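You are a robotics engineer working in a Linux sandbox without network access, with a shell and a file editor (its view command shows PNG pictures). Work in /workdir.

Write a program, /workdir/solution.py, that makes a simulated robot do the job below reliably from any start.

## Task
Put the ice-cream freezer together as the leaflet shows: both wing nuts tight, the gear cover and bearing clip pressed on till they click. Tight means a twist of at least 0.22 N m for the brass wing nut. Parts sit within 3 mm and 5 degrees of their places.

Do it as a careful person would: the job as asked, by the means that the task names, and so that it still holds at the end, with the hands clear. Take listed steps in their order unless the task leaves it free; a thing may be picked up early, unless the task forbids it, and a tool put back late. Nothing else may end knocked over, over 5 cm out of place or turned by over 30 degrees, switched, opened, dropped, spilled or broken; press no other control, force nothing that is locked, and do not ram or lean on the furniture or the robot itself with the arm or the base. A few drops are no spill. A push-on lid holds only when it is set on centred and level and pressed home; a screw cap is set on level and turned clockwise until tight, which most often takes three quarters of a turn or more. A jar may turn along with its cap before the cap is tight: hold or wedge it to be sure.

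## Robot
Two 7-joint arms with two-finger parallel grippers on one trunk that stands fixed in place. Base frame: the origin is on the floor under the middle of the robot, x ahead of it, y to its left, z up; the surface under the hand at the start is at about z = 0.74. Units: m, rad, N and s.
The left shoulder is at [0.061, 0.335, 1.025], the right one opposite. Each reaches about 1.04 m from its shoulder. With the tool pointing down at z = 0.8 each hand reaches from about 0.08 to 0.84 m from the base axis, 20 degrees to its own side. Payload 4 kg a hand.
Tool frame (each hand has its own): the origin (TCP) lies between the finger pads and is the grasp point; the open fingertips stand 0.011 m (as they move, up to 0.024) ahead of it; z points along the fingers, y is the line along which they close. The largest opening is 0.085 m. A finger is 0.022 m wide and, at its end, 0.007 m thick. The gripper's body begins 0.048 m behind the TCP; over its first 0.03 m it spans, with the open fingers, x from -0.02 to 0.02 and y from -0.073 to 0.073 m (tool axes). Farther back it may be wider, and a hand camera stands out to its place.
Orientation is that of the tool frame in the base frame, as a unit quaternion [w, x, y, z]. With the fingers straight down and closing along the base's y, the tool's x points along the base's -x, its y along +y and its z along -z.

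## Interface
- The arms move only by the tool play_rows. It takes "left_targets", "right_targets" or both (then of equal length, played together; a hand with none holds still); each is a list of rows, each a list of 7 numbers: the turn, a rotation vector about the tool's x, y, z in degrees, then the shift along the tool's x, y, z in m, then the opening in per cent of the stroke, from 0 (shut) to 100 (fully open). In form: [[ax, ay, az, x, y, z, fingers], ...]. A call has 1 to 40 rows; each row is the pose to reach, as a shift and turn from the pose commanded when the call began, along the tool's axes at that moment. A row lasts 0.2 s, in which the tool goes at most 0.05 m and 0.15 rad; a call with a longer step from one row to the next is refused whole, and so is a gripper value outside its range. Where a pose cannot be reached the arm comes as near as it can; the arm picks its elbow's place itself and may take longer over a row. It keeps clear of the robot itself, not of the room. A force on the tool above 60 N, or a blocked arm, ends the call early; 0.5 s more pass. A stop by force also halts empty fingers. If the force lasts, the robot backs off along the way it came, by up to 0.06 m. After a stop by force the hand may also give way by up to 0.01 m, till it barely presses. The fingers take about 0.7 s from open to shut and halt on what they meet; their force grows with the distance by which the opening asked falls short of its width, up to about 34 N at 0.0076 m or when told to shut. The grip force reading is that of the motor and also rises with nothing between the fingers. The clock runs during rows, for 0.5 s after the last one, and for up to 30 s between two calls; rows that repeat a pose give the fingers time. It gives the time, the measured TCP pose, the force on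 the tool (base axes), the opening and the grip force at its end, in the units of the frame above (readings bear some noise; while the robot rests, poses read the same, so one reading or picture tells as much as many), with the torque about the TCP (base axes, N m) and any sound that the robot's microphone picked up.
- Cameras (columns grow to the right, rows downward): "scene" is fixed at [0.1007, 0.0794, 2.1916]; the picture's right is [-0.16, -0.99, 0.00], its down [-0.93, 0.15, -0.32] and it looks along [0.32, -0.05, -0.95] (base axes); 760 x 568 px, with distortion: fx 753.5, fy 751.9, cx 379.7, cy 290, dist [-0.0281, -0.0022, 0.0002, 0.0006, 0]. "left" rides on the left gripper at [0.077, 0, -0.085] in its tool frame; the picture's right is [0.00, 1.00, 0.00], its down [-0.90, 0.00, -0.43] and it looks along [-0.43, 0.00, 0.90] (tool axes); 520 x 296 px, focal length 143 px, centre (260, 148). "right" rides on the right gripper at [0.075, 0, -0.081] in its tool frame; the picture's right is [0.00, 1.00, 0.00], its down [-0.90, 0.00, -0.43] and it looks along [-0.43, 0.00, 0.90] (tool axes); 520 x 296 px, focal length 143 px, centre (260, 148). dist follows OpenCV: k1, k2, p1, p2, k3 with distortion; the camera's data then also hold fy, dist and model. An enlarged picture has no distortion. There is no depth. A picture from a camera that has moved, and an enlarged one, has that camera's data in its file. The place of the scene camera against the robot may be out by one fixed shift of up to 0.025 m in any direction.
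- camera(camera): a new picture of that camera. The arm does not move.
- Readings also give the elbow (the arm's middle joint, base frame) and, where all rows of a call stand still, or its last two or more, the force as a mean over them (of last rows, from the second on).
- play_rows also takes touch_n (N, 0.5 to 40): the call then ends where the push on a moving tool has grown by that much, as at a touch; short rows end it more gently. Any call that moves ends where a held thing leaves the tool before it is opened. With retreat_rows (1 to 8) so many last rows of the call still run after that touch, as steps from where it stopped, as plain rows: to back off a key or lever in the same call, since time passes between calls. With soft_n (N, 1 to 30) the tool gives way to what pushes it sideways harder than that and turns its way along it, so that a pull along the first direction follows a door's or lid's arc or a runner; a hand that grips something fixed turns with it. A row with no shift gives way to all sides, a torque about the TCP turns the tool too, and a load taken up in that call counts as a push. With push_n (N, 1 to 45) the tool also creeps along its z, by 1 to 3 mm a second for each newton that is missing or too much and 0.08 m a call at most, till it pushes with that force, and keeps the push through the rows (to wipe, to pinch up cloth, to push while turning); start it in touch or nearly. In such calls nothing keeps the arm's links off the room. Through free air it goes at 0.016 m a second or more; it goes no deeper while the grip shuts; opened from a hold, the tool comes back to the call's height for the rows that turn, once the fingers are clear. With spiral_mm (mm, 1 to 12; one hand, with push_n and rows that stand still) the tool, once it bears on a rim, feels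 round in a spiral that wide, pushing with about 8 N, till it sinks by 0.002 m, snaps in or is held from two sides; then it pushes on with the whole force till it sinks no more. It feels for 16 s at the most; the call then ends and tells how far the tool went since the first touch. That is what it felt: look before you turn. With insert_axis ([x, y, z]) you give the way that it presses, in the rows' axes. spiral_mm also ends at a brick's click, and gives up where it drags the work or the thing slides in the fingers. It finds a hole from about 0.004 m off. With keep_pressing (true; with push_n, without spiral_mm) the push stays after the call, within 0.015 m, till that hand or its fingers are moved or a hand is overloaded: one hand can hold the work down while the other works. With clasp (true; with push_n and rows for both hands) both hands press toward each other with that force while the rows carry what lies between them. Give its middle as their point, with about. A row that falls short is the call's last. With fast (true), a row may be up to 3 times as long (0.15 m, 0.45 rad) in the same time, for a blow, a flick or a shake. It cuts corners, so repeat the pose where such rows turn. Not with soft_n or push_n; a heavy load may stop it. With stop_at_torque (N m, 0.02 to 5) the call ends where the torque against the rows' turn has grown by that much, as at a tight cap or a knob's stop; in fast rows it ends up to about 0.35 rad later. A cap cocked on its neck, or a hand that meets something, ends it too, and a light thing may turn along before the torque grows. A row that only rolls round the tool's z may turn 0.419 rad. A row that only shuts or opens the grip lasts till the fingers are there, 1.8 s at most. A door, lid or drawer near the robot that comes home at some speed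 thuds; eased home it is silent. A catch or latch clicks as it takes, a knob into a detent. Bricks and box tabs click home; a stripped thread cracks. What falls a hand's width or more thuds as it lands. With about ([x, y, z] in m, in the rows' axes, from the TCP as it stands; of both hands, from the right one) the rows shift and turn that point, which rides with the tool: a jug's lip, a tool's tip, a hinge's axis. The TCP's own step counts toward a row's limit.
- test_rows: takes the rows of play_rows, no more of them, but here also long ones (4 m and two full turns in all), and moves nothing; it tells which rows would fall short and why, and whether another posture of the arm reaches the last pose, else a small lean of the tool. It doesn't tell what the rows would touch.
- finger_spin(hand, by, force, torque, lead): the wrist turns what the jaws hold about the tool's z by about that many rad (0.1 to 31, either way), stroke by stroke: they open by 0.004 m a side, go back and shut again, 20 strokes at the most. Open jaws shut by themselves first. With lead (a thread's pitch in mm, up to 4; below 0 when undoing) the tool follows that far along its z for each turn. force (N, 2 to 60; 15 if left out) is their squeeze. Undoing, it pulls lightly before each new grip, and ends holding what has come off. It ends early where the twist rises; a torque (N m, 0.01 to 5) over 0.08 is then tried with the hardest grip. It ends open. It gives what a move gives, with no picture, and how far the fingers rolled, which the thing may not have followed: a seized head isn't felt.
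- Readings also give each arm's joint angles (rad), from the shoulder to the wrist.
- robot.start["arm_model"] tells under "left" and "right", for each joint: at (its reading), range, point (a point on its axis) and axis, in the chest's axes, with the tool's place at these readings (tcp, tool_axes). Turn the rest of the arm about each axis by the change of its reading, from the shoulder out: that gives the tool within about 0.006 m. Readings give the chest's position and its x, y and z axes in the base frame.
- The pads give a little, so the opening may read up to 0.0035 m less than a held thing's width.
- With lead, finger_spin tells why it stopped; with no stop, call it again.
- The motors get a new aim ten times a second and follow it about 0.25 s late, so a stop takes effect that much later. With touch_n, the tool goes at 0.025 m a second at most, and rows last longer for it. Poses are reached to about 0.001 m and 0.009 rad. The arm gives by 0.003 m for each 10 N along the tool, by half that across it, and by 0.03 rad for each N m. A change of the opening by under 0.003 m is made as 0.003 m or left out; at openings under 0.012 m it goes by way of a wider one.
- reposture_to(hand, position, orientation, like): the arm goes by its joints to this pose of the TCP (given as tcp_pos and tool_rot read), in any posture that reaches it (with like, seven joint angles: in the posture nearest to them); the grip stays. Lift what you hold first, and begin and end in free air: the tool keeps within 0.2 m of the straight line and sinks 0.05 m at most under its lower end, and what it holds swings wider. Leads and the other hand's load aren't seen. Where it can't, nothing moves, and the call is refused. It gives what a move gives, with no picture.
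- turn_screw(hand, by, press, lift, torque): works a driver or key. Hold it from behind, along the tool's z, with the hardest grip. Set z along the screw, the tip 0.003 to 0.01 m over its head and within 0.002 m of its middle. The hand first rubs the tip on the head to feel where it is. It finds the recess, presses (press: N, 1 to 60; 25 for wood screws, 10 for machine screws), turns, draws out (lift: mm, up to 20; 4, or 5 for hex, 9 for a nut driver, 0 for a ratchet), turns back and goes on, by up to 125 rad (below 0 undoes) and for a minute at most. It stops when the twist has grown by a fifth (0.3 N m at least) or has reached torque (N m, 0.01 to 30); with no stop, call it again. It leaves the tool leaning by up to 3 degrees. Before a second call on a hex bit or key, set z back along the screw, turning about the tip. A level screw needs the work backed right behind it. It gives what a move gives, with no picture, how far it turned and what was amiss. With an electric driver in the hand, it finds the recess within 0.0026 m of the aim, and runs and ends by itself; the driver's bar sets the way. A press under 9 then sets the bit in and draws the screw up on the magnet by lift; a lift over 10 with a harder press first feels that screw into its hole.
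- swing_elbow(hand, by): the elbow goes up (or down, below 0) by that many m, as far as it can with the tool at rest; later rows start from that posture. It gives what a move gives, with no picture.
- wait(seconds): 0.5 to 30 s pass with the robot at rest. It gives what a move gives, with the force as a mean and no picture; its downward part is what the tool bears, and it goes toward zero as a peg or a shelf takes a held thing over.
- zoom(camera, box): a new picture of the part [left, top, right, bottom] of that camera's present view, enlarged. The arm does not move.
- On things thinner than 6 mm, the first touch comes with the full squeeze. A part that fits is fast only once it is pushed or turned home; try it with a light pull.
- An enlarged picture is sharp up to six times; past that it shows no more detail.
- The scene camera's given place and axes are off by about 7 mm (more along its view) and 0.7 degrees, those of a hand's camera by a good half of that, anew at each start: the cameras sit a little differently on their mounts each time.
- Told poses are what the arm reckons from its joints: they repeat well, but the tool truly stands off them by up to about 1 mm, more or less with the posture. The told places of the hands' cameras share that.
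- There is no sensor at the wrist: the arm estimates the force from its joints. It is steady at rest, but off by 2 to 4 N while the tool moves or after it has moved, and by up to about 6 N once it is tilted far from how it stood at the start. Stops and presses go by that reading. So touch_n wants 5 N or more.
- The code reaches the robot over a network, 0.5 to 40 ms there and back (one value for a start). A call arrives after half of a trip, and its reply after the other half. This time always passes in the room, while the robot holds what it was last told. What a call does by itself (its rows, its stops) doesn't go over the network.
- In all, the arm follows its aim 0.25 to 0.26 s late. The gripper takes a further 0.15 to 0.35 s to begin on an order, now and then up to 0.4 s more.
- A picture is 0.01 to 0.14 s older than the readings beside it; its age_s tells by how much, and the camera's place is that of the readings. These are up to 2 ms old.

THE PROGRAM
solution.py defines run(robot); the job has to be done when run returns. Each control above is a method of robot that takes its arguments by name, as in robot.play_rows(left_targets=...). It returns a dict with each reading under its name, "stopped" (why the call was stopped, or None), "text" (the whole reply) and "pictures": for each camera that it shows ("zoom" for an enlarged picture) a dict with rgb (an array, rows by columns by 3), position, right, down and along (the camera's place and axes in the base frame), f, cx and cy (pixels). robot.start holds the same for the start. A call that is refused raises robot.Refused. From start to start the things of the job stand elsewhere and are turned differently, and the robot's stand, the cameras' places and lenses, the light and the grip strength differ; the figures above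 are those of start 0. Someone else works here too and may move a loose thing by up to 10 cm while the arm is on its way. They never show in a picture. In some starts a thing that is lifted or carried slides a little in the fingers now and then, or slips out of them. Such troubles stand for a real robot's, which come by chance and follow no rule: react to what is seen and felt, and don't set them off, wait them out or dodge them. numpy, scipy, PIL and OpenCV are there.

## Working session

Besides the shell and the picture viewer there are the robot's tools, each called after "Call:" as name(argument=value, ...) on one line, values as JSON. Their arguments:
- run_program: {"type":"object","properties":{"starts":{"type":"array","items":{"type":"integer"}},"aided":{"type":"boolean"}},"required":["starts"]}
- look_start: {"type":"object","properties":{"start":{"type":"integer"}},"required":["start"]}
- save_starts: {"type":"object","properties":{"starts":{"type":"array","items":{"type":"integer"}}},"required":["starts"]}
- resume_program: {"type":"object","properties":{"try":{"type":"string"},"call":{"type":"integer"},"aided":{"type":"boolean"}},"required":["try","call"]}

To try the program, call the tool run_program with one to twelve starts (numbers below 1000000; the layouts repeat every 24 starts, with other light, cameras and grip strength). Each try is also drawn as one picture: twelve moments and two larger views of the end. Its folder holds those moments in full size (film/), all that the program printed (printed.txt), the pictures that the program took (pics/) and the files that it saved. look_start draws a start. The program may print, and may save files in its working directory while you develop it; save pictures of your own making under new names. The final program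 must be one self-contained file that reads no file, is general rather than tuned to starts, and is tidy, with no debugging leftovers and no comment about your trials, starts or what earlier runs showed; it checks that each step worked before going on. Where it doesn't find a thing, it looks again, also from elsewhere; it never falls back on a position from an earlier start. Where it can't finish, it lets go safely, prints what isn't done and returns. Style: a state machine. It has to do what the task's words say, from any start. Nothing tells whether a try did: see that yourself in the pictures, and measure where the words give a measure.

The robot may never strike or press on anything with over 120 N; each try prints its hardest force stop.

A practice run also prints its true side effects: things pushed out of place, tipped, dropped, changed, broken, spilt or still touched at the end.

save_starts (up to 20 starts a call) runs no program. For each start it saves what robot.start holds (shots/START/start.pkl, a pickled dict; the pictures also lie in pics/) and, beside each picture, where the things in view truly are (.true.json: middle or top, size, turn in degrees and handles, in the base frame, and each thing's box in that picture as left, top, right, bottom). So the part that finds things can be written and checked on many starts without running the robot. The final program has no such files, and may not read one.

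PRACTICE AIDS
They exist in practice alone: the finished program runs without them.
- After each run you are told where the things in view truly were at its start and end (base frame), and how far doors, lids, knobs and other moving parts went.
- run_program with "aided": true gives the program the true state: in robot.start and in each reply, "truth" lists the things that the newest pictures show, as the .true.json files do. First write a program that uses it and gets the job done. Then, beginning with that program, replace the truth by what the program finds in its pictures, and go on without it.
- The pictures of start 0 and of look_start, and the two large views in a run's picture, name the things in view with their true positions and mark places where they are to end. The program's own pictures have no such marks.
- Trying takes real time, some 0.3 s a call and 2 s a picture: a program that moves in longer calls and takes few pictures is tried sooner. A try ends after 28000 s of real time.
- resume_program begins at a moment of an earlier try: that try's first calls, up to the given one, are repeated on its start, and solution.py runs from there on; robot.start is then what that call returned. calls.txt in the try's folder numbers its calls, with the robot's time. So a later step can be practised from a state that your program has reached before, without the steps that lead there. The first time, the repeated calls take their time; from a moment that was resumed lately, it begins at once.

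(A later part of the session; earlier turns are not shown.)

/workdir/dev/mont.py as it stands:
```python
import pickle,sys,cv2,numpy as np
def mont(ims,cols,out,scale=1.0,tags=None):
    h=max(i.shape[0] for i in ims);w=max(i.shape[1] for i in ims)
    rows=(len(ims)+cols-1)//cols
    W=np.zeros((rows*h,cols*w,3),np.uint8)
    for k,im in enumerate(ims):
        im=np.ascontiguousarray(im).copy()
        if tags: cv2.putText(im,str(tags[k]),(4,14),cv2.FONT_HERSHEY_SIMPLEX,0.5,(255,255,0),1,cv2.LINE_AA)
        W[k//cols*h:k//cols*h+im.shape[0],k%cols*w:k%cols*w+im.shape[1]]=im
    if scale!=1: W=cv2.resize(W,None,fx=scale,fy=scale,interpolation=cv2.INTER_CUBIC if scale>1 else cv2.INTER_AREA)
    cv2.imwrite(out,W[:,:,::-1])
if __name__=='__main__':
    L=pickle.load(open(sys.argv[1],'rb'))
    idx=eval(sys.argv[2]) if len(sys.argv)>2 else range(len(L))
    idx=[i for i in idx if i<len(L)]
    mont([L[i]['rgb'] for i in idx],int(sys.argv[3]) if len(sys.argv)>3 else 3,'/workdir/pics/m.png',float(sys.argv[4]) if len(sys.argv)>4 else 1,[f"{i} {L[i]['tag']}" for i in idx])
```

View /workdir/runs/023_start118/film.png

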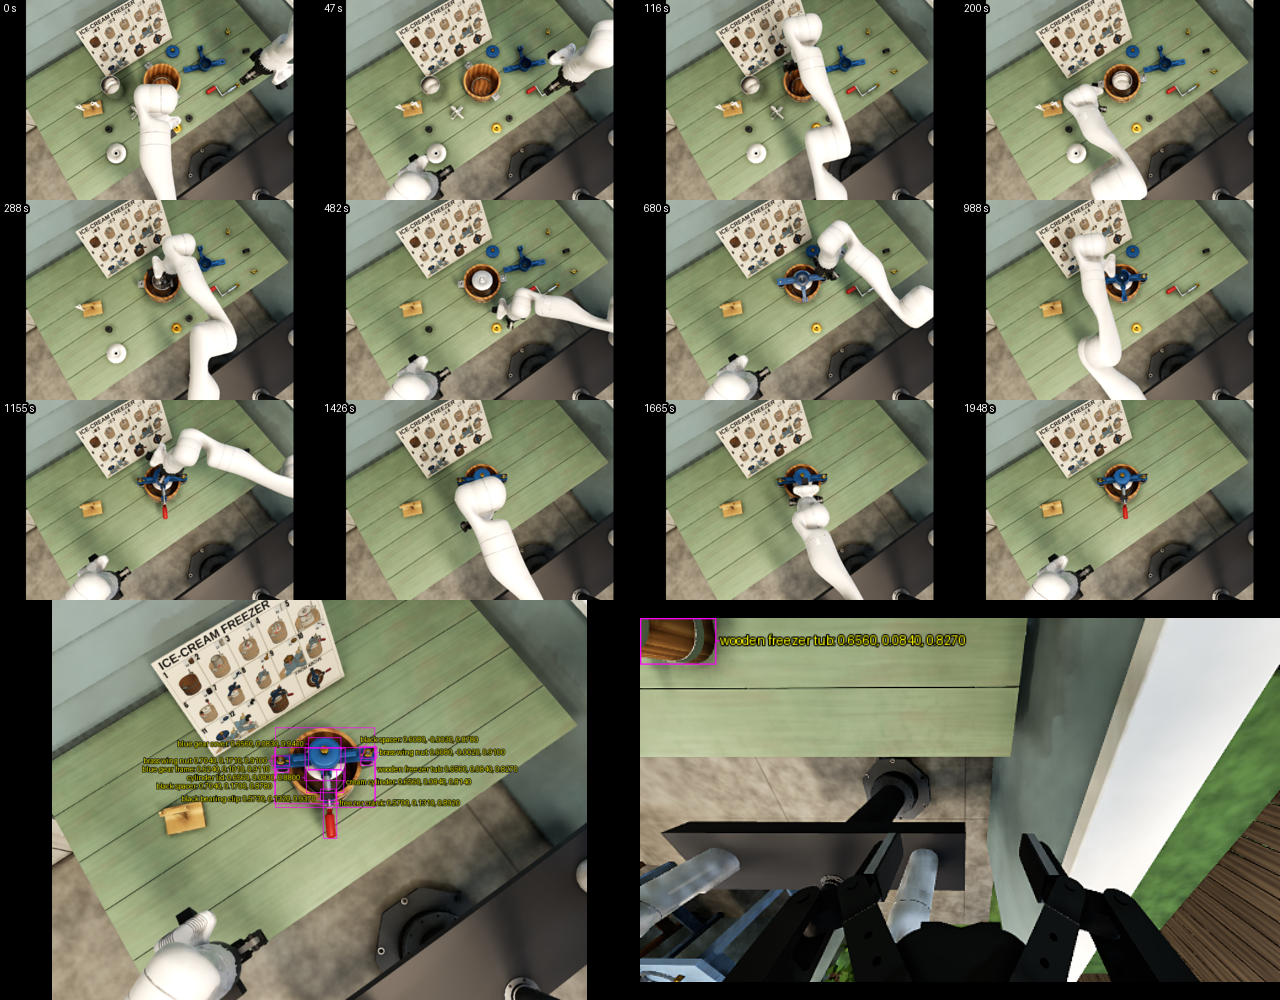

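```bash
cd /workdir && python3 dev/lg.py 023_start118 778 880 "" 190 | grep -v "LOCATE\|FIT.* \(stand\|tub\) " | cut -c1-185 | head -150
```

```text
778 r 2r  (659.9 87.6 981.5 30.3 -10.1 0.8) e(0.1 0 2.9) F(-0 -1 7) Tz0.15 w0 J91,-6,1228  
779 r 2r  (659.8 87.5 981.5 30.3 -10.3 0.8) e(-0.1 0 3.0) F(0 -0 9) Tz0.14 w0 J89,-6,1232  
780 r 2r  (659.7 87.4 981.5 30.3 -10.5 0.9) e(-0.1 0 3.0) F(0 -0 12) Tz0.15 w0 J89,-6,1234  
781 r 2r  (659.8 87.4 981.4 30.3 -10.6 0.9) e(0.1 0.1 2.9) F(-1 -0 15) Tz0.15 w0 J89,-6,1235  
782 r 2r  (659.8 87.4 981.4 30.3 -10.8 0.9) e(0.2 0.1 3.0) F(-1 -1 18) Tz0.14 w0 J88,-6,1237  
783 r 2r  (659.7 86.8 980.7 30.3 -10.8 0.8) e(0.1 -0.3 2.3) F(-1 -2 21) Tz0.12 w0 J87,-6,1238  {heard: snap}
784 r 5r  (660.1 87.5 1005.7 30.3 -10.3 0.9) e(0.3 1.3 -20.0) F(0 -0 -1) Tz0.19 w0 J97,-5,1215  
784 == tick_off gear cover
784 == choose bearing clip
784 PLAN right  bearing clip cost 3.9 (572.1 -410.8 770.7 -18.7 -10.0 0) -> (569.4 132.0 947.0 -29.0 -10.0 0) cpu 0
784 == approach bearing clip
785 r 28r  (570.8 -410.4 800.2 -18.6 -9.8 -0.1) e(-1.3 0.4 -0.5) F(0 0 -1) Tz0.15 w45.5 J29,-10,1349  
786 FIT#238 bearing clip [188] share 0.78 d(-1.0 1.1 0 0 0 2.4) (572.7 -411.9 740.0 73.7) 
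787 r 2r  (571.3 -411.7 794.8 -16.6 -10.0 0.3) e(0.5 -0.3 0.1) F(-0) Tz0.15 w45.5 J28,-8,1347  
788 FIT#239 bearing clip [189] share 0.75 d(0.1 -0.2 0 0 0 -0.2) (572.9 -411.9 740.0 73.4) 
788 == grasp bearing clip
789 r 4r t (571.4 -411.6 779.0 -16.6 -9.8 -0.2) e(0.4 -0.3 0.3) F(0 -0 -0) Tz0.11 w45.5 J26,-8,1338  
790 r 3r t (570.8 -411.2 770.1 -16.6 -10.4 0.1) e(-0.2 0.1 -0.6) F(1 -1 0) Tz0.22 w45.5 J24,-8,1334  
791 r 2r  (570.9 -411.1 770.4 -16.3 -10.4 0.1) e(0.1 0.1 0.3) F(0 -0 0) Tz0.21 w32.0 J24,-8,1335  
792 FIT#240 bearing clip [190] share 0.65 d(0.3 0.4 0 0 0 0.8) (572.7 -411.5 740.0 74.3) 
792 == lift bearing clip
793 r 3r  (570.9 -411.0 777.2 -16.3 -10.4 0.1) e(0 0.1 -0.2) F(0 1 -2) Tz0.03 w32.0 J25,-8,1338  
794 r 4r  (570.6 -411.3 795.8 -16.3 -10.4 0.1) e(-0.3 -0.2 0.4) F(0 -0 -1) Tz0.09 w32.0 J28,-8,1348  
794 == aim bearing clip
795 r 27r  (570.7 -127.9 1014.1 -24.0 -10.5 -0.1) e(1.5 -199.3 -6.5) F(0 -1 -2) Tz0.12 w20.3 J70,-51,1392 the held thing left the tool{heard: thud
795 !! Trouble: the bearing clip has slipped out of the fingers
795 == recover bearing clip
796 r 2r  (570.6 -127.9 1014.1 -23.9 -10.5 -0.1) e(0 283.4 218.3) F(-0 -1 -2) Tz0.13 w45.5 J70,-51,1392  
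797 r 3r  (570.2 -128.0 1050.8 -23.9 -10.4 0) e(-0.4 -0.1 0.6) F(0 -1 -2) Tz-0.02 w45.5 J76,-51,1396  
798 r reposture_to {position: [0.4, -0.45, 1.08], orientation: [0, 1.0, 0, 0], like: [-0.33, 0.15, 0, 1.55, 0, 1.4, 0.33]} (399.9 -449.8 1079.9 -0.3 -0.1 -0.1)  F(2 -0 -1) Tz0.04 w45.5 
798 == survey bearing clip
799 l 4r  (394.1 507.9 1099.9 -0.1 0 0.1) e(0.5 0.9 -0.1) F(-1 -2 1) Tz-0.08 w84.8 J84,29,1441  
801 l 12r  (687.7 507.4 1100.5 0 -19.9 -0.1) e(0.2 0.4 0.5) F(-0 1 2) Tz-0.05 w84.8 J75,21,1372  
803 l 8r  (687.5 326.2 1100.0 0 -20.0 -0.1) e(0 -0.8 0) F(0 3 1) Tz-0.15 w84.8 J70,2,1391  
805 l 8r  (688.0 148.0 1099.4 0 -19.9 -0.1) e(0.5 1.0 -0.6) F(-1 2 0) Tz-0.16 w84.8 J74,-18,1371  
807 l 7r  (547.4 86.0 1099.6 -0.2 -20.1 0.3) e(-0.1 -1.0 -0.4) F(0 1 0) Tz-0.12 w84.8 J67,-34,1422  
809 l 7r  (393.5 146.7 1100.4 0.1) e(-0.1 -0.3 0.4) F(0 -1 0) Tz0.09 w84.8 J85,-28,1440  
811 l 8r  (392.9 327.5 1099.6 0.1) e(-0.7 0.5 -0.4) F(1 -3 2) Tz-0.04 w84.8 J83,1,1445  
813 l 6r  (399.9 449.9 1079.7 0.1) e(-0.1 -0.1 -0.3) F(0 -2 2) Tz-0.11 w84.8 J80,23,1442  
814 r 4r  (387.3 -511.1 1099.7 0.1 -0.1 0) e(0.1 -0.4 -0.3) F(1 -1 -1) Tz0.24 w85.3 J84,31,1441  
816 r 12r  (683.5 -509.1 1098.9 0.4 -19.9 -0.1) e(0.4 1.6 -1.1) F(-1 -2 -2) Tz0.35 w85.3 J74,21,1374  
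818 r 8r  (683.1 -330.9 1100.6 -0.2 -19.9 -0.1) e(0 -0.2 0.6) F(-1 -2 -1) Tz0.12 w85.3 J70,1,1393  
820 r 8r  (682.9 -150.6 1100.6 0.2 -19.9 0) e(-0.2 0.1 0.6) F(0 -2 -1) Tz0.33 w85.3 J74,-18,1375  
822 r 7r  (543.1 -90.2 1100.6 0.2 -20.0 0) e(0 0.5 0.6) F(1 -2 -2) Tz0.36 w85.3 J67,-34,1424  
824 r 7r  (386.7 -150.7 1099.9 -0.3 0.1 0.5) e(-0.5 0 -0.1) F(0 0 -0) Tz0.09 w85.3 J84,-28,1441  
826 r 8r  (387.1 -330.2 1100.2 -0.2 0 -0.1) e(-0.1 0.5 0.2) F(1 -0 -1) Tz0.05 w85.3 J83,1,1445  
827 FIT#244 bearing clip [195] share 0.53 d(3.0 -3.1 0 0 0 3.3) (575.2 132.7 916.3 63.8) 
827 FIT#245 bearing clip [200, 201, 199] share 0.64 d(0 0 0 0) (819.7 -262.9 740.0 72.6) 
827 FIT#246 bearing clip [200, 201, 199] share 0.47 d(0 0 0 0 0.1 0) (823.4 -263.7 748.9 -107.0 0 90.0) 
827 == choose bearing clip
827 PLAN right  bearing clip cost 3.0 (815.0 -261.5 771.5 -17.4 -20.0 0) -> (566.7 134.0 947.8 -29.5 -20.0 0) cpu 0
827 == approach bearing clip
828 r 25r  (816.2 -259.8 801.5 -17.1 -19.9 -0.1) e(1.2 1.7 0) F(0 -1 -1) Tz0.27 w46.3 J49,-23,1213  
829 FIT#247 bearing clip [205] share 0.58 d(0.4 -2.6 0 0 0 -0.4) (822.4 -263.3 740.0 72.2) 
830 r 2r  (817.3 -262.0 796.2 -17.7 -20.1 0.3) e(-0.4 -0.2 0.7) F(0 -0 -0) Tz0.24 w46.3 J48,-23,1211  
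831 FIT#248 bearing clip [206] share 0.51 d(0.5 -1.6 0 0 0 1.4) (824.0 -263.4 740.0 73.6) 
832 r 2r  (819.1 -262.6 794.8 -16.6 -19.9 -0.2) e(-0.2 -0.6 -0.7) F(1 0 -0) Tz0.20 w46.3 J49,-22,1208  
833 FIT#249 bearing clip [207] share 0.54 d(-0.4 0.2 0 0 0 -1.5) (823.7 -263.7 740.0 72.1) 
833 == grasp bearing clip
834 r 4r t (819.5 -261.5 780.1 -17.5 -20.0 -0.2) e(0.5 0.7 0.6) F(0 -1 -0) Tz0.37 w46.3 J47,-23,1200  
835 r 3r t (818.7 -263.1 771.2 -18.2 -20.1 0.3) e(-0.3 -0.9 -0.3) F(-0 1 0) Tz0.14 w46.3 J46,-23,1197  
836 r 2r  (818.2 -261.8 771.3 -18.2 -20.2 0.4) e(-0.5 1.3 0.1) F(-0 1 -0) Tz0.14 w32.0 J46,-24,1198  
837 FIT#250 bearing clip [208] share 0.46 d(4.0 -1.8 0 0 0 1.3) (826.6 -260.5 740.0 73.4) 
837 == lift bearing clip
838 r 3r  (818.9 -262.4 778.2 -18.2 -20.2 0.4) e(0.7 -0.6 -0.1) F(-1 0 -2) Tz0.15 w32.0 J47,-23,1201  
839 r 4r  (818.4 -261.5 796.8 -18.2 -20.2 0.4) e(0.2 0.3 0.5) F(0 -1 -2) Tz0.27 w32.0 J48,-23,1210  
839 == aim bearing clip
840 r 25r  (570.4 94.3 1021.3 -31.1 -20.1 0.2) e(-0.3 0.8 -0.2) F(0 -0 0) Tz0.07 w32.0 J88,-72,1290  
842 r 4r  (515.6 140.0 1006.0 -31.1 -20.2 0.1) e(-0.1 -0.4 -0.5) F(1 -1 -0) Tz0.20 w32.0 J88,-78,1287  
843 FIT#253 gear frame [210] share 0.81 d(1.3 -0.7 0 0 0 0.1) (656.5 85.1 891.0 61.1) 
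843 == insert bearing clip
844 r 5r  (563.1 132.1 977.2 -30.3 -20.5 0.5) e(0 -0.4 0.6) F(2 -1 -1) Tz0.12 w32.0 J85,-75,1265  
845 FIT#254 bearing clip [211] share 0.41 d(0 0 0 0) (571.8 131.6 945.9 61.4 -0.1 -0.3) 
845 FIT#255 bearing clip [211] share 0.59 d(0.3 4.0 -10.1 0 -0.7 0.3) (568.5 133.8 935.9 61.6 -0.8 -0.3) 
845 SLIDE bearing clip (-3.3 2.2 -10.1 0 -0.7 0.3)  cpu 0.1
846 r 2r  (566.8 130.9 979.7 -30.6 -19.9 0.1) e(0.1 0.2 -1.0) F(1 -0 -1) Tz0.06 w32.0 J87,-74,1258  
847 r 1r t (566.8 131.2 978.8 -30.3 -20.4 -0.4) e(0.1 0.5 1.1) F(1 -1 -1) Tz0.09 w32.0 J88,-74,1254  
848 r 3r t (566.8 130.9 972.4 -30.3 -20.4 -0.4) e(0.1 0.2 -0.3) F(1 -1 -0) Tz0.17 w32.0 J87,-75,1255  
849 r 6r t (567.2 130.6 964.6 -30.9 -19.9 -0.3) e(0.5 -0.1 -0.1) F(0 -1 -0) Tz0.20 w32.0 J86,-75,1252  
850 r 2r t (566.1 130.4 961.9 -30.4 -20.4 -0.4) e(-0.6 -0.3 0.2) F(0 -2 -0) Tz0.27 w32.0 J85,-75,1255  
851 r 6r t (566.5 131.1 958.4 -30.5 -20.4 -0.2) e(-0.2 0.4 4.7) F(0 -1 2) Tz0.23 w32.0 J84,-75,1255 TOUCH
852 r 4r t (566.5 130.8 958.2 -30.6 -20.0 -0.1) e(-0.2 0.1 4.5) F(-0 -2 8) Tz0.18 w32.0 J84,-75,1256  
852 SUNK bearing clip True 0.5 off (-0.2 0.1)
852 == release bearing clip
853 r 2r  (566.4 130.7 957.9 -30.6 -20.1 -0.1) e(0.1 -0.1 -4.8) F(1 -1 2) Tz0.20 w46.0 J84,-75,1257  
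854 r 4r  (566.8 130.5 987.4 -30.6 -20.1 -0.1) e(0.4 -0.2 -0.5) F(-0 -1 -1) Tz0.22 w46.0 J89,-74,1257  
854 == check bearing clip
855 r 3r  (567.1 130.3 1000.9 -30.5 -19.7 0) e(0.3 -0.2 0.7) F(-1 -1 -0) Tz0.11 w60.1 J92,-74,1256  
857 r 3r  (514.5 140.7 1010.5 -30.5 -19.8 0) e(-0.8 0.3 0.3) F(2 -0 -2) Tz0.05 w60.1 J89,-78,1288  
859 r 4r  (569.7 93.1 1014.8 -30.5 -19.7 0) e(0.6 -0.4 -0.4) F(-0 0 -1) Tz0.07 w60.1 J87,-71,1292  
860 FIT#258 bearing clip [212, 213] share 0.71 d(-3.4 1.5 0 0 0 -1.0) (568.9 129.1 926.3 60.3) 
860 FIT#259 bearing clip [212, 213] share 0.74 d(0 -0.1 0 0 0 -0.8) (568.9 129.1 920.8 60.4) 
860 FIT#260 bearing clip [212, 213] share 0.75 d(0.2 -0.2 0 0 0 -0.7) (569.2 129.1 916.3 60.5) 
860 == press bearing clip
861 r 7r  (570.3 130.5 979.4 -29.6 -1.0 2.6) e(-0.5 0.5 -0.3) F(-1 -1 0) Tz0.17 w0 J97,-69,1238  
862 r 3r t (570.9 129.2 969.3 -29.6 -0.4 1.8) e(0.1 -0.8 0.6) F(-1 -2 -1) Tz0.30 w0 J97,-68,1231  
863 r 14r t (571.0 129.9 959.1 -29.5 -0.3 1.3) e(0.2 -0.1 9.4) F(-0 -1 0) Tz0.15 w0 J97,-69,1226 TOUCH
865 r 2r  (571.1 130.1 959.2 -29.4 -0.8 1.4) e(0.8 0.7 3.1) F(-0 -1 3) Tz0.18 w0 J96,-68,1230  
866 r 2r  (571.1 130.0 959.2 -29.4 -0.7 1.5) e(0 0.1 3.0) F(-2 -2 6) Tz0.18 w0 J96,-68,1231  
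867 r 2r  (571.1 129.9 959.1 -29.6 -0.7 1.8) e(0.4 0.2 2.9) F(-1 -1 10) Tz0.21 w0 J95,-68,1234  
868 r 2r  (571.0 129.9 959.0 -29.4 -0.8 1.9) e(0 0.1 2.9) F(-1 -1 14) Tz0.22 w0 J94,-68,1235  
869 r 2r  (571.0 129.9 959.0 -29.4 -0.8 2.1) e(0.2 0.2 3.0) F(-2 -2 17) Tz0.21 w0 J94,-68,1237  
870 r 2r  (570.9 129.8 959.0 -29.5 -0.9 2.4) e(0.3 0.4 3.0) F(0 -2 20) Tz0.24 w0 J93,-68,1240  
871 r 2r  (570.9 129.8 959.0 -29.5 -0.9 2.5) e(0 0.3 3.0) F(-2 -2 24) Tz0.22 w0 J92,-68,1241  
872 r 2r  (570.8 129.7 958.9 -29.5 -1.1 2.8) e(0.2 0.2 2.9) F(-0 -2 26) Tz0.23 w0 J92,-68,1245  
873 r 2r  (570.8 129.6 958.9 -29.5 -0.9 2.8) e(0 0.3 3.0) F(-2 -2 30) Tz0.22 w0 J91,-67,1245  
874 r 2r  (570.7 129.6 958.9 -29.3 -1.0 3.1) e(0.3 0.4 3.0) F(-1 -1 33) Tz0.19 w0 J91,-67,1248  
875 r 2r  (570.7 129.2 958.5 -29.4 -1.0 3.3) e(0.2 -0.2 2.6) F(-2 -2 37) Tz0.18 w0 J90,-67,1249  
876 r 2r  (570.6 129.1 958.5 -29.4 -1.2 3.5) e(0.3 0.2 3.0) F(-1 -2 40) Tz0.25 w0 J89,-67,1252  
877 r 2r  (570.6 129.1 958.5 -29.4 -1.1 3.6) e(0.1 0.3 3.0) F(-3 -2 43) Tz0.21 w0 J89,-67,1252  
878 r 5r  (571.8 128.7 982.1 -29.5 -1.0 3.6) e(-0.6 -2.3 -39.9) F(1 -1 -2) Tz0.14 w0 J95,-68,1248  
878 !! Trouble: the bearing clip does not click home
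878 == recover bearing clip
879 r 6r  (571.9 129.2 1050.8 -29.5 -2.3 8.1) e(0.1 0.5 0.6) F(-0 -1 -3) Tz0.02 w0 J97,-68,1273  
880 r reposture_to {position: [0.4, -0.45, 1.08], orientation: [0, 1.0, 0, 0], like: [-0.33, 0.15, 0, 1.55, 0, 1.4, 0.33]} (399.2 -450.0 1079.9 0.1 -0.1 0)  F(1 0 -1) Tz0.08 w0 J80,20,1
880 == survey bearing clip
```

```bash
cd /workdir && python3 dev/sv.py 023_start118 "f[245,247,249,250,255,260]" -3x2 2>&1 | tail -3; grep -n "bearing clip" runs/023_start118/log.txt | grep "FIT\|SLIDE\|SUNK\|PLAN\|!!" | awk -F'[][]' '$2+0>=879' | cut -c1-170 | tail -50
```

```text
1399:[1072 1550.8]   FIT#301 bearing clip [277] share 0.66 d(-0.2 -0.5 0.0 0.0 0.0 18.6) (572.5 129.6 916.3 59.3 0.0 0.0) 
1404:[1076 1555.1]   FIT#302 bearing clip [278] share 0.54 d(1.7 0.3 0.0 0.0 0.0 1.4) (573.1 131.2 916.3 60.8 0.0 0.0) 
1416:[1084 1563.2]   FIT#306 bearing clip [281] share 0.43 d(0.0 0.0 -0.0 -0.0 -0.0 0.0) (572.4 131.1 945.2 60.2 -0.3 -0.2) 
1417:[1084 1563.2]   FIT#307 bearing clip [281] share 0.58 d(1.6 3.1 -4.0 0.0 0.1 -0.0) (570.6 133.9 941.2 60.2 -0.2 -0.2) 
1418:[1084 1563.2]   SLIDE bearing clip (-1.9 2.9 -4.0 0.0 0.1 -0.0)  cpu 0.1
1425:[1090 1570.5]   SUNK bearing clip True -3.9 off (1.1 0.9)
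1435:[1098 1577.1]   FIT#310 bearing clip [282, 283] share 0.60 d(-3.5 -3.4 0.0 0.0 0.0 -2.3) (573.3 126.5 926.3 58.0 0.0 0.0) 
1436:[1098 1577.1]   FIT#311 bearing clip [282, 283] share 0.56 d(0.7 0.6 0.0 0.0 0.0 -1.9) (573.1 127.4 920.8 58.3 0.0 0.0) 
1437:[1098 1577.1]   FIT#312 bearing clip [282, 283] share 0.65 d(-0.1 -0.3 0.0 0.0 0.0 -2.8) (573.3 127.1 916.3 57.4 0.0 0.0) 
1454:[1113 1596.1] !! Trouble: the bearing clip does not click home
1478:[1144 1631.4]   FIT#316 bearing clip [290, 289, 296] share 0.56 d(-1.1 -0.4 0.0 0.0 0.0 1.6) (572.5 126.4 916.3 59.1 0.0 0.0) 
1480:[1144 1631.4]   FIT#317 bearing clip [] share 0.00 d(0.0 0.0 0.0 0.0 0.0 0.0) (0.0 0.0 740.0 0.0 0.0 0.0) 
1482:[1144 1631.4]   FIT#318 bearing clip [] share 0.00 d(0.0 0.0 0.0 0.0 0.0 0.0) (-12.0 0.0 748.9 90.0 0.0 90.0) 
1484:[1144 1631.4]   PLAN left  bearing clip cost 5.5 (566.7 129.9 947.9 -30.9 -25.0 -0.0) -> (565.7 135.1 947.9 -29.7 -25.0 -0.0) cpu 0.0
1488:[1147 1647.1]   FIT#319 bearing clip [299] share 0.69 d(-0.5 0.1 0.0 0.0 0.0 -3.9) (572.1 126.1 916.3 55.2 0.0 0.0) 
1490:[1149 1648.3]   FIT#320 bearing clip [300] share 0.67 d(-0.1 0.0 0.0 0.0 0.0 0.4) (572.1 126.1 916.3 55.6 0.0 0.0) 
1495:[1153 1652.4]   FIT#321 bearing clip [301] share 0.63 d(3.3 -0.1 -0.0 -0.0 -0.0 0.6) (574.0 128.7 916.3 56.2 -0.0 -0.0) 
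1507:[1161 1659.7]   FIT#325 bearing clip [304] share 0.65 d(-0.0 0.0 0.0 -0.0 -0.0 0.0) (571.4 131.0 945.2 61.1 -0.3 -0.0) 
1508:[1161 1659.7]   FIT#326 bearing clip [304] share 0.69 d(1.5 0.6 -2.8 -0.0 -0.5 0.2) (571.6 132.7 942.4 61.3 -0.8 -0.0) 
1517:[1168 1668.2]   SUNK bearing clip True -0.0 off (0.3 -0.2)
1527:[1176 1674.3]   FIT#329 bearing clip [305, 306] share 0.74 d(-3.8 0.5 0.0 0.0 0.0 -0.5) (569.5 127.9 926.3 60.2 0.0 0.0) 
1528:[1176 1674.3]   FIT#330 bearing clip [305, 306] share 0.70 d(0.9 -0.1 0.0 0.0 0.0 -0.3) (570.1 128.7 920.8 60.5 0.0 0.0) 
1529:[1176 1674.3]   FIT#331 bearing clip [305, 306] share 0.75 d(-0.1 0.2 0.0 0.0 0.0 -0.1) (569.9 128.7 916.3 60.7 0.0 0.0) 
1546:[1191 1693.6] !! Trouble: the bearing clip does not click home
1570:[1222 1730.8]   FIT#335 bearing clip [314, 313, 320] share 0.60 d(0.8 -0.4 0.0 0.0 0.0 -0.5) (570.0 128.3 916.3 60.8 0.0 0.0) 
1572:[1222 1730.8]   PLAN right  bearing clip cost 5.9 (565.7 130.7 947.8 150.8 20.0 -0.0) -> (566.8 132.4 947.8 151.4 20.0 -0.0) cpu 0.0
1575:[1224 1744.5]   FIT#336 bearing clip [322] share 0.54 d(-1.5 1.8 0.0 0.0 0.0 -0.3) (567.7 127.9 916.3 60.5 0.0 0.0) 
1577:[1226 1746.0]   FIT#337 bearing clip [323] share 0.54 d(0.2 0.1 0.0 0.0 0.0 0.7) (567.7 128.1 916.3 61.3 0.0 0.0) 
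1582:[1230 1749.9]   FIT#338 bearing clip [324] share 0.58 d(-2.7 0.0 0.0 0.0 -0.0 0.7) (566.4 125.8 916.3 62.0 0.0 0.0) 
1594:[1238 1758.4]   FIT#342 bearing clip [327] share 0.50 d(0.0 -0.0 0.1 0.0 0.0 -0.0) (570.5 130.7 946.4 61.6 0.2 0.1) 
1595:[1238 1758.4]   FIT#343 bearing clip [327] share 0.52 d(0.2 -1.7 -0.9 0.0 0.2 -0.1) (572.1 130.0 945.4 61.5 0.4 0.1) 
1604:[1245 1766.3]   SUNK bearing clip True 0.1 off (0.2 0.3)
1614:[1253 1772.2]   FIT#346 bearing clip [328, 329] share 0.54 d(3.0 0.3 0.0 0.0 0.0 -4.1) (571.6 133.2 926.3 57.9 0.0 0.0) 
1615:[1253 1772.2]   FIT#347 bearing clip [328, 329] share 0.47 d(-1.9 0.1 0.0 0.0 0.0 -3.8) (570.7 131.6 920.8 58.2 0.0 0.0) 
1616:[1253 1772.2]   FIT#348 bearing clip [328, 329] share 0.58 d(1.1 -0.8 0.0 0.0 0.0 -3.0) (571.9 132.3 916.3 59.0 0.0 0.0) 
1636:[1271 1794.7] !! Trouble: the bearing clip does not click home
1660:[1302 1832.8]   FIT#352 bearing clip [335] share 0.76 d(-0.0 -1.0 0.0 0.0 0.0 3.9) (573.7 132.5 916.3 62.2 0.0 0.0) 
1662:[1302 1832.8]   PLAN left  bearing clip cost 6.0 (573.7 132.5 945.4 -27.8 0.0 -0.0) -> (571.5 131.3 945.4 -28.6 0.0 -0.0) cpu 0.0
1666:[1305 1844.4]   FIT#353 bearing clip [345] share 0.65 d(-1.5 -0.2 0.0 0.0 0.0 22.1) (573.2 131.1 916.3 84.3 0.0 0.0) 
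1668:[1307 1846.5]   FIT#354 bearing clip [346] share 0.59 d(0.4 2.0 0.0 0.0 0.0 10.9) (571.2 131.7 916.3 95.2 0.0 0.0) 
1670:[1309 1847.9]   FIT#355 bearing clip [347] share 0.57 d(1.2 -0.2 0.0 0.0 0.0 4.4) (571.3 132.9 916.3 99.6 0.0 0.0) 
1672:[1311 1848.9]   FIT#356 bearing clip [348] share 0.58 d(0.4 1.4 0.0 0.0 0.0 -1.2) (569.8 133.0 916.3 98.4 0.0 0.0) 
1674:[1312 1849.9] !! Trouble: the bearing clip is not where it was
1699:[1344 1886.6]   FIT#360 bearing clip [354, 353, 355] share 0.38 d(-3.2 0.3 0.0 0.0 0.0 -7.7) (570.4 130.0 916.3 90.6 0.0 0.0) 
1701:[1344 1886.6]   FIT#361 bearing clip [] share 0.00 d(0.0 0.0 0.0 0.0 0.0 0.0) (0.0 0.0 740.0 0.0 0.0 0.0) 
1703:[1344 1886.6]   FIT#362 bearing clip [] share 0.00 d(0.0 0.0 0.0 0.0 0.0 0.0) (-12.0 0.0 748.9 90.0 0.0 90.0) 
1725:[1374 1931.2]   FIT#366 bearing clip [] share 0.00 d(0.0 0.0 0.0 0.0 0.0 0.0) (0.0 0.0 740.0 0.0 0.0 0.0) 
1727:[1374 1931.2]   FIT#367 bearing clip [] share 0.00 d(0.0 0.0 0.0 0.0 0.0 0.0) (-12.0 0.0 748.9 90.0 0.0 90.0) 
1729:[1374 1931.2] !! Trouble: the bearing clip was not found
1733:[1375 1948.3] !! Not done: bearing clip
```

View /workdir/pics/m.png

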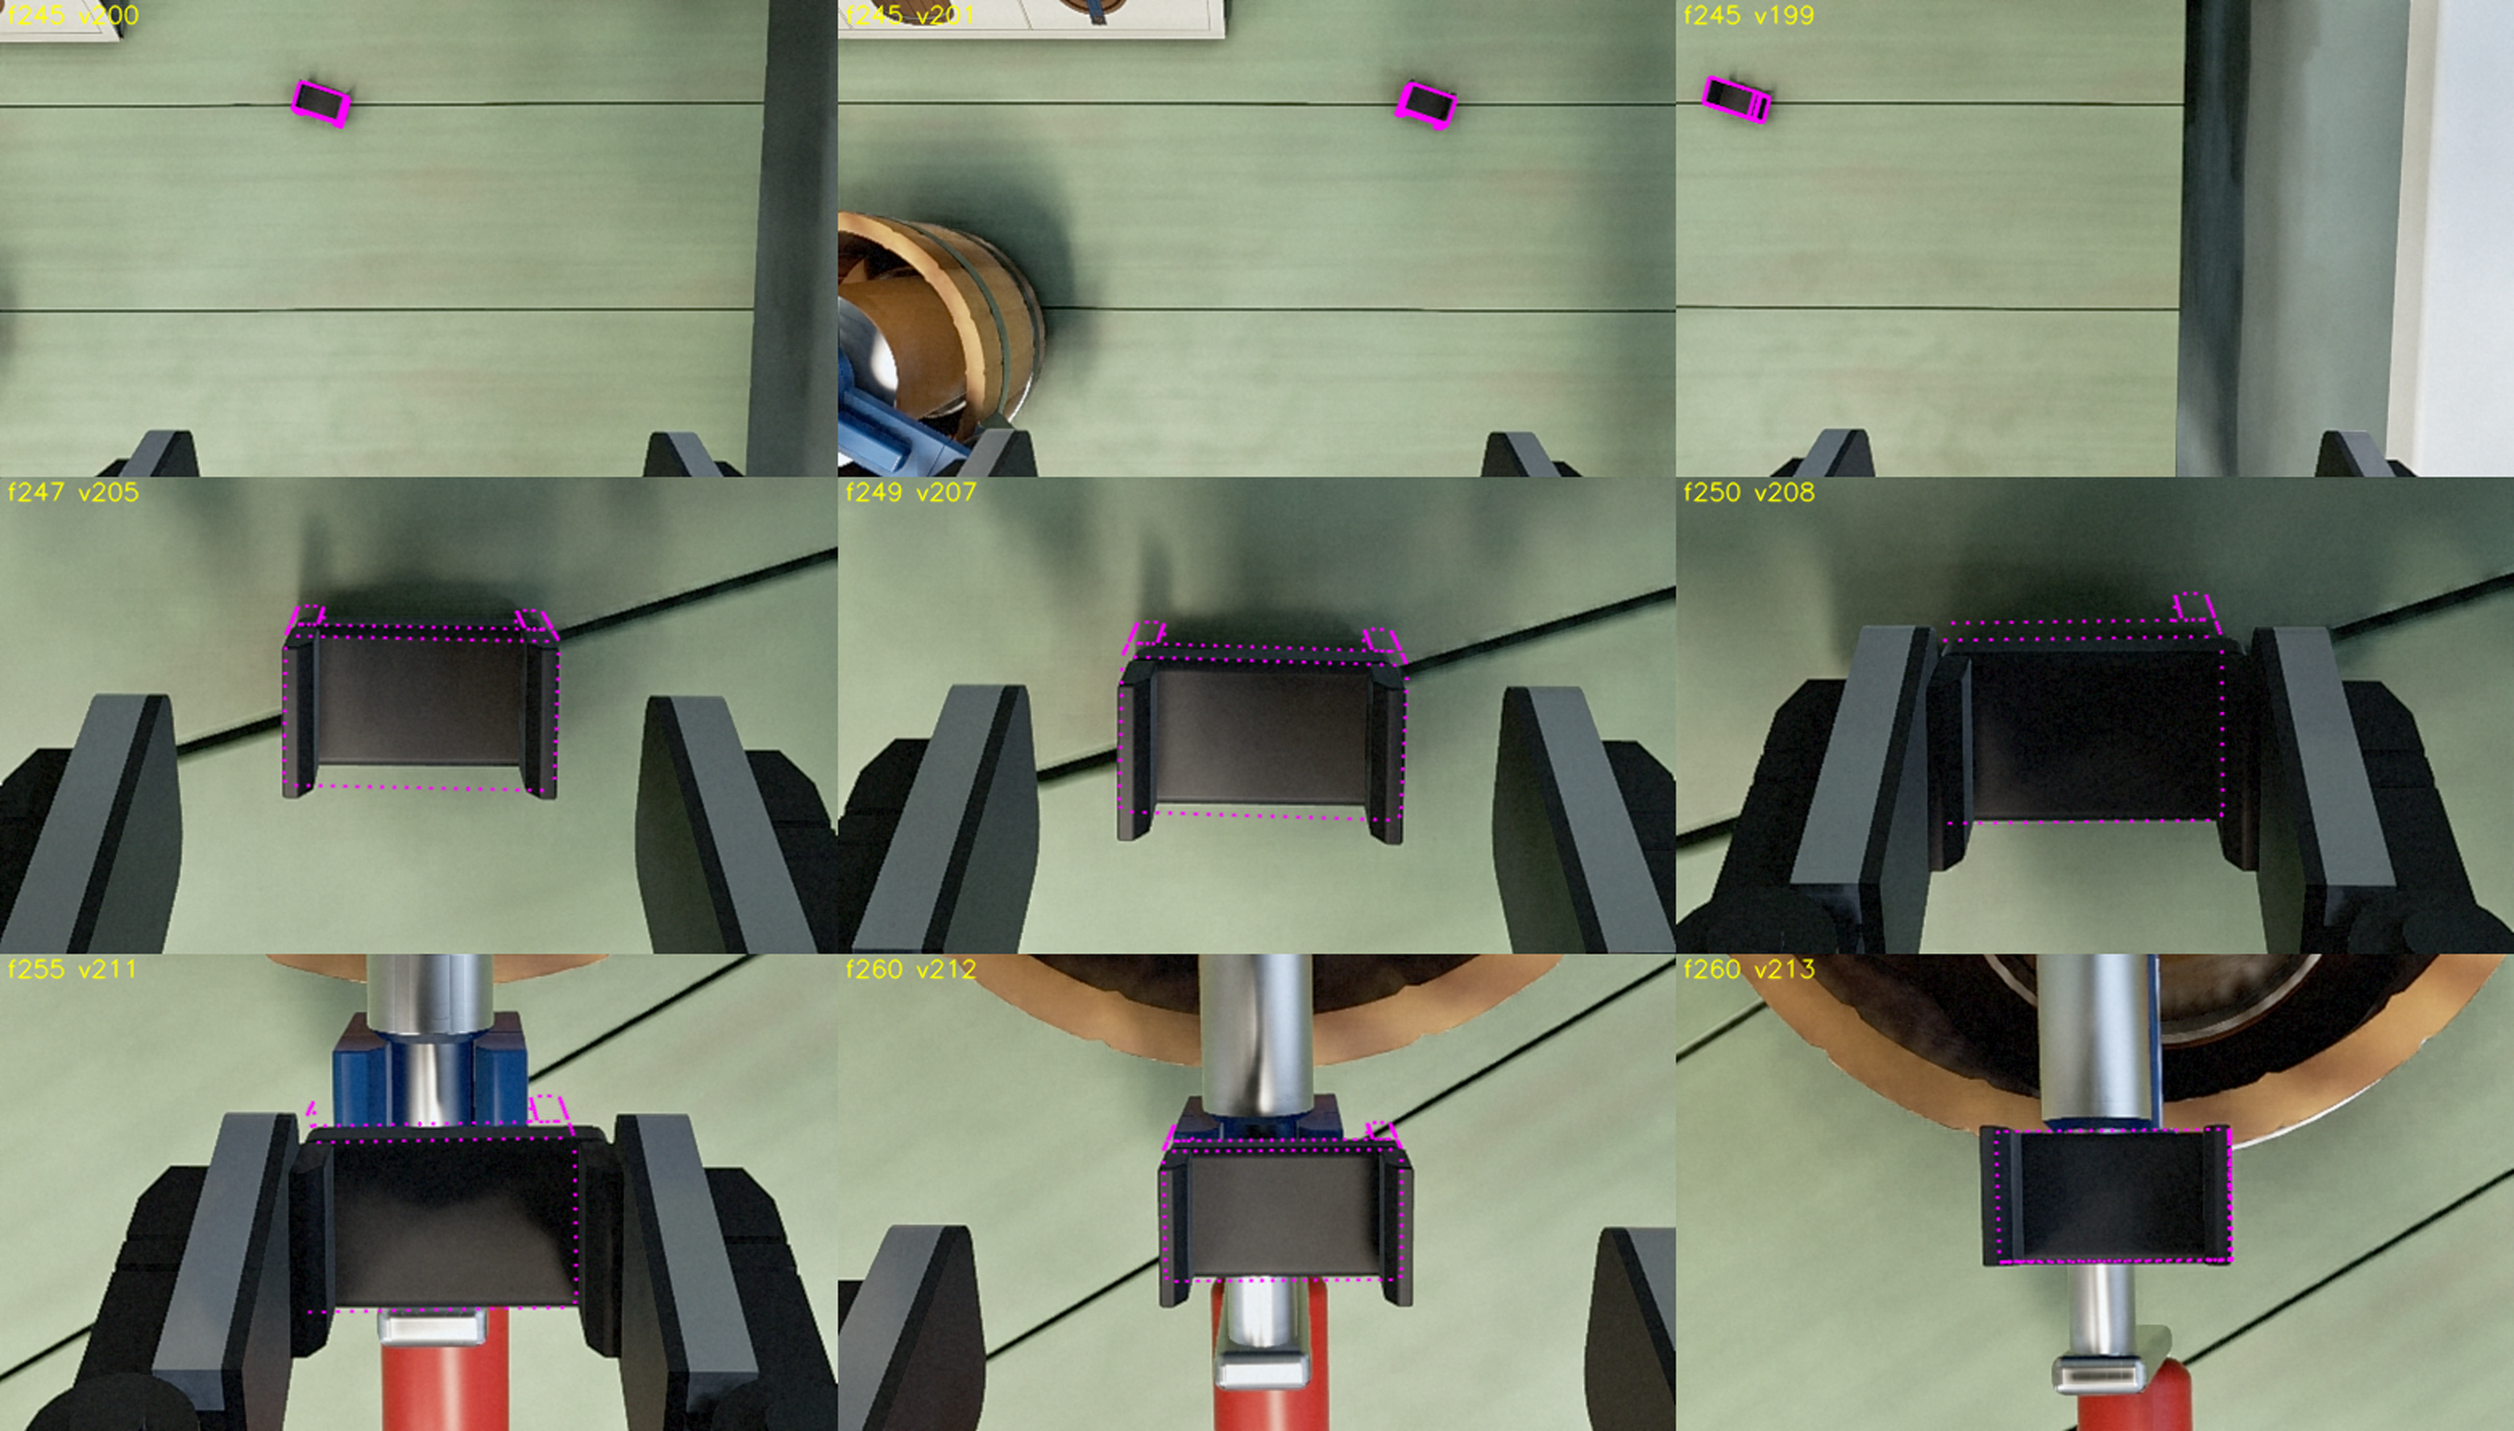

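```bash
cd /workdir && for f in runs/01[6-9]_*/log.txt runs/02[3]_*/log.txt; do r=$(echo $f | cut -d/ -f2); grep -h "left the tool\|slipped out" $f | cut -c1-200 | sed "s/^/$r /" | sed 's/e([^)]*)//; s/Tz.* the held/ the held/' | cut -c1-190; done
```

```text
016_start51 [459  682.3]   r 1r  (613.4 1.9 934.7 41.4 -0.3 0.0)  F(-1 -3 -0)  the held thing left the tool; the commanded pos
016_start51 [460  683.5]   r 1r  (613.5 1.8 934.9 39.3 -0.3 0.0)  F(-1 -2 -1)  the held thing left the tool; the commanded pos
016_start51 [480  709.2]   r 6r  (826.7 -139.6 795.2 65.3 -34.8 0.1)  F(1 0 -3)  the held thing left the tool; the commanded pose 
016_start51 [480  709.2] !! Trouble: the wing nut has slipped out of the fingers
016_start51 [645  973.4]   l 1r  (632.8 200.7 934.3 -44.7 0.3 0.0)  F(-1 -2 1)  the held thing left the tool; the commanded pose 
017_start74 [910 1488.9]   l 23r  (479.8 -123.2 983.5 -71.7 -1.5 4.6)  F(-0 -1 0)  the held thing left the tool; the com
017_start74 [910 1488.9] !! Trouble: the crank has slipped out of the fingers
017_start76 [671 1003.0]   r 22r  (501.7 -343.6 986.8 21.2 -5.4 -0.1)  F(1 -1 -0)  the held thing left the tool; the comm
017_start76 [671 1003.0] !! Trouble: the crown gear has slipped out of the fingers
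017_start76 [714 1064.7]   r 24r  (499.1 -354.5 957.7 -30.9 -5.0 0.1)  F(1 0 0)  the held thing left the tool; the comma
017_start76 [714 1064.7] !! Trouble: the crown gear has slipped out of the fingers
017_start83 [777 1199.2] !! Trouble: the wing nut has slipped out of the fingers
017_start84 [357  565.9]   r 6r  (640.9 -170.6 805.9 -45.5 -30.0 0.1)  F(-1 -0 -1)  the held thing left the tool; the commanded
017_start84 [357  565.9] !! Trouble: the gear frame has slipped out of the fingers
017_start84 [577  928.0]   r 22r  (845.0 -247.9 950.6 6.4 -29.9 -0.1)  F(-2 0 2)  the held thing left the tool; the comman
017_start84 [577  928.0] !! Trouble: the wing nut has slipped out of the fingers
017_start84 [783 1246.4]   l 1r  (701.8 170.4 937.0 -4.0 -0.1 -0.1)  F(2 -2 -2)  the held thing left the tool; the commanded pose
017_start84 [784 1247.4]   l 1r  (702.3 167.1 937.8 -5.5 -0.5 -0.6)  F(1 -2 -2)  the held thing left the tool; the commanded pose
017_start89 [287  444.9]   r 6r  (507.4 155.1 795.2 105.3 0.1 -0.1)  F(0 1 0)  the held thing left the tool; the commanded pose is 
017_start89 [287  444.9] !! Trouble: the spacer has slipped out of the fingers
017_start89 [894 1362.3]   r 29r  (559.5 -279.7 910.9 96.2 -17.7 -6.1)  F(0 0 1)  the held thing left the tool; the comma
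017_start89 [894 1362.3] !! Trouble: the crank has slipped out of the fingers
018_start84 [477  714.6]   r 1r  (601.7 1.3 934.5 43.4 -0.0 -0.3)  F(-0 -1 0)  the held thing left the tool; the commanded pos
018_start84 [629  950.1]   r 25r  (700.0 -390.8 886.9 -27.7 -15.1 0.2)  F(-1 -1 2)  the held thing left the tool; the co
018_start84 [629  950.1] !! Trouble: the crown gear has slipped out of the fingers
018_start84 [737 1105.2]   r 19r  (818.4 -151.2 986.3 15.3 -19.5 -0.2)  F(-3 -0 1)  the held thing left the tool; the comm
018_start84 [737 1105.2] !! Trouble: the gear cover has slipped out of the fingers
018_start85 [307  466.2]   r 19r  (727.8 -207.1 975.1 4.8 -15.0 -0.5)  F(-1 0 -1)  the held thing left the tool; the comma
018_start85 [307  466.2] !! Trouble: the gear frame has slipped out of the fingers
018_start89 [319  481.7]   r 24r  (505.6 154.8 924.1 105.0 -0.3 0.2)  F(-1 -0 1)  the held thing left the tool; the commanded
018_start89 [319  481.7] !! Trouble: the spacer has slipped out of the fingers
023_start106 [447  653.7]   r 1r  (573.5 -30.3 933.7 52.7 0.2 -0.2)  F(-0 -0 -1)  the held thing left the tool; the commanded po
023_start106 [584  855.4]   l 1r  (578.6 167.2 935.1 -125.0 -0.1 0.2)  F(-0 1 -1)  the held thing left the tool; the commanded p
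023_start106 [585  856.7]   l 1r  (579.7 162.9 936.2 -126.4 -0.4 0.6)  F(1 -0 -0)  the held thing left the tool; the commanded pos
023_start107 [607  929.2]   l 1r  (624.7 199.4 935.4 4.8 0.0 -0.2)  F(1 0 0)  the held thing left the tool; the commanded pose is n
023_start107 [608  930.7]   l 1r  (624.7 199.4 935.4 2.7 0.0 -0.1)  F(1 2 -0)  the held thing left the tool; the commanded pose is 
023_start115 [201  369.7]   l 26r  (519.5 437.7 1065.0 35.2 -0.7 0.2)  F(-0 -0 -1)  the held thing left the tool; the comman
023_start115 [201  369.7] !! Trouble: the scraper has slipped out of the fingers
023_start118 [224  363.5]   l 21r  (508.5 454.4 970.5 13.3 0.1 0.1)  F(-0 1 0)  the held thing left the tool; the commanded po
023_start118 [224  363.5] !! Trouble: the lid has slipped out of the fingers
023_start118 [533  824.3]   r 1r  (610.8 -4.5 934.8 48.6 -0.1 0.2)  F(2 0 -2)  the held thing left the tool; the commanded pose i
023_start118 [795 1200.7]   r 27r  (570.7 -127.9 1014.1 -24.0 -10.5 -0.1)  F(0 -1 -2)  the held thing left the tool; the comm
023_start118 [795 1200.7] !! Trouble: the bearing clip has slipped out of the fingers
023_start119 [483  728.4]   r 1r  (650.7 -66.2 935.1 50.6 -0.3 0.3)  F(2 1 1)  the held thing left the tool; the commanded pose
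023_start97 [288  469.6]   l 19r  (540.8 370.2 928.9 10.1 -0.0 0.1)  F(-0 -1 2)  the held thing left the tool; the commanded pos
023_start97 [288  469.6] !! Trouble: the lid has slipped out of the fingers
023_start97 [732 1130.5]   r 1r  (601.8 -70.8 934.9 48.6 -0.1 0.2)  F(0 1 2)  the held thing left the tool; the commanded pose is
```

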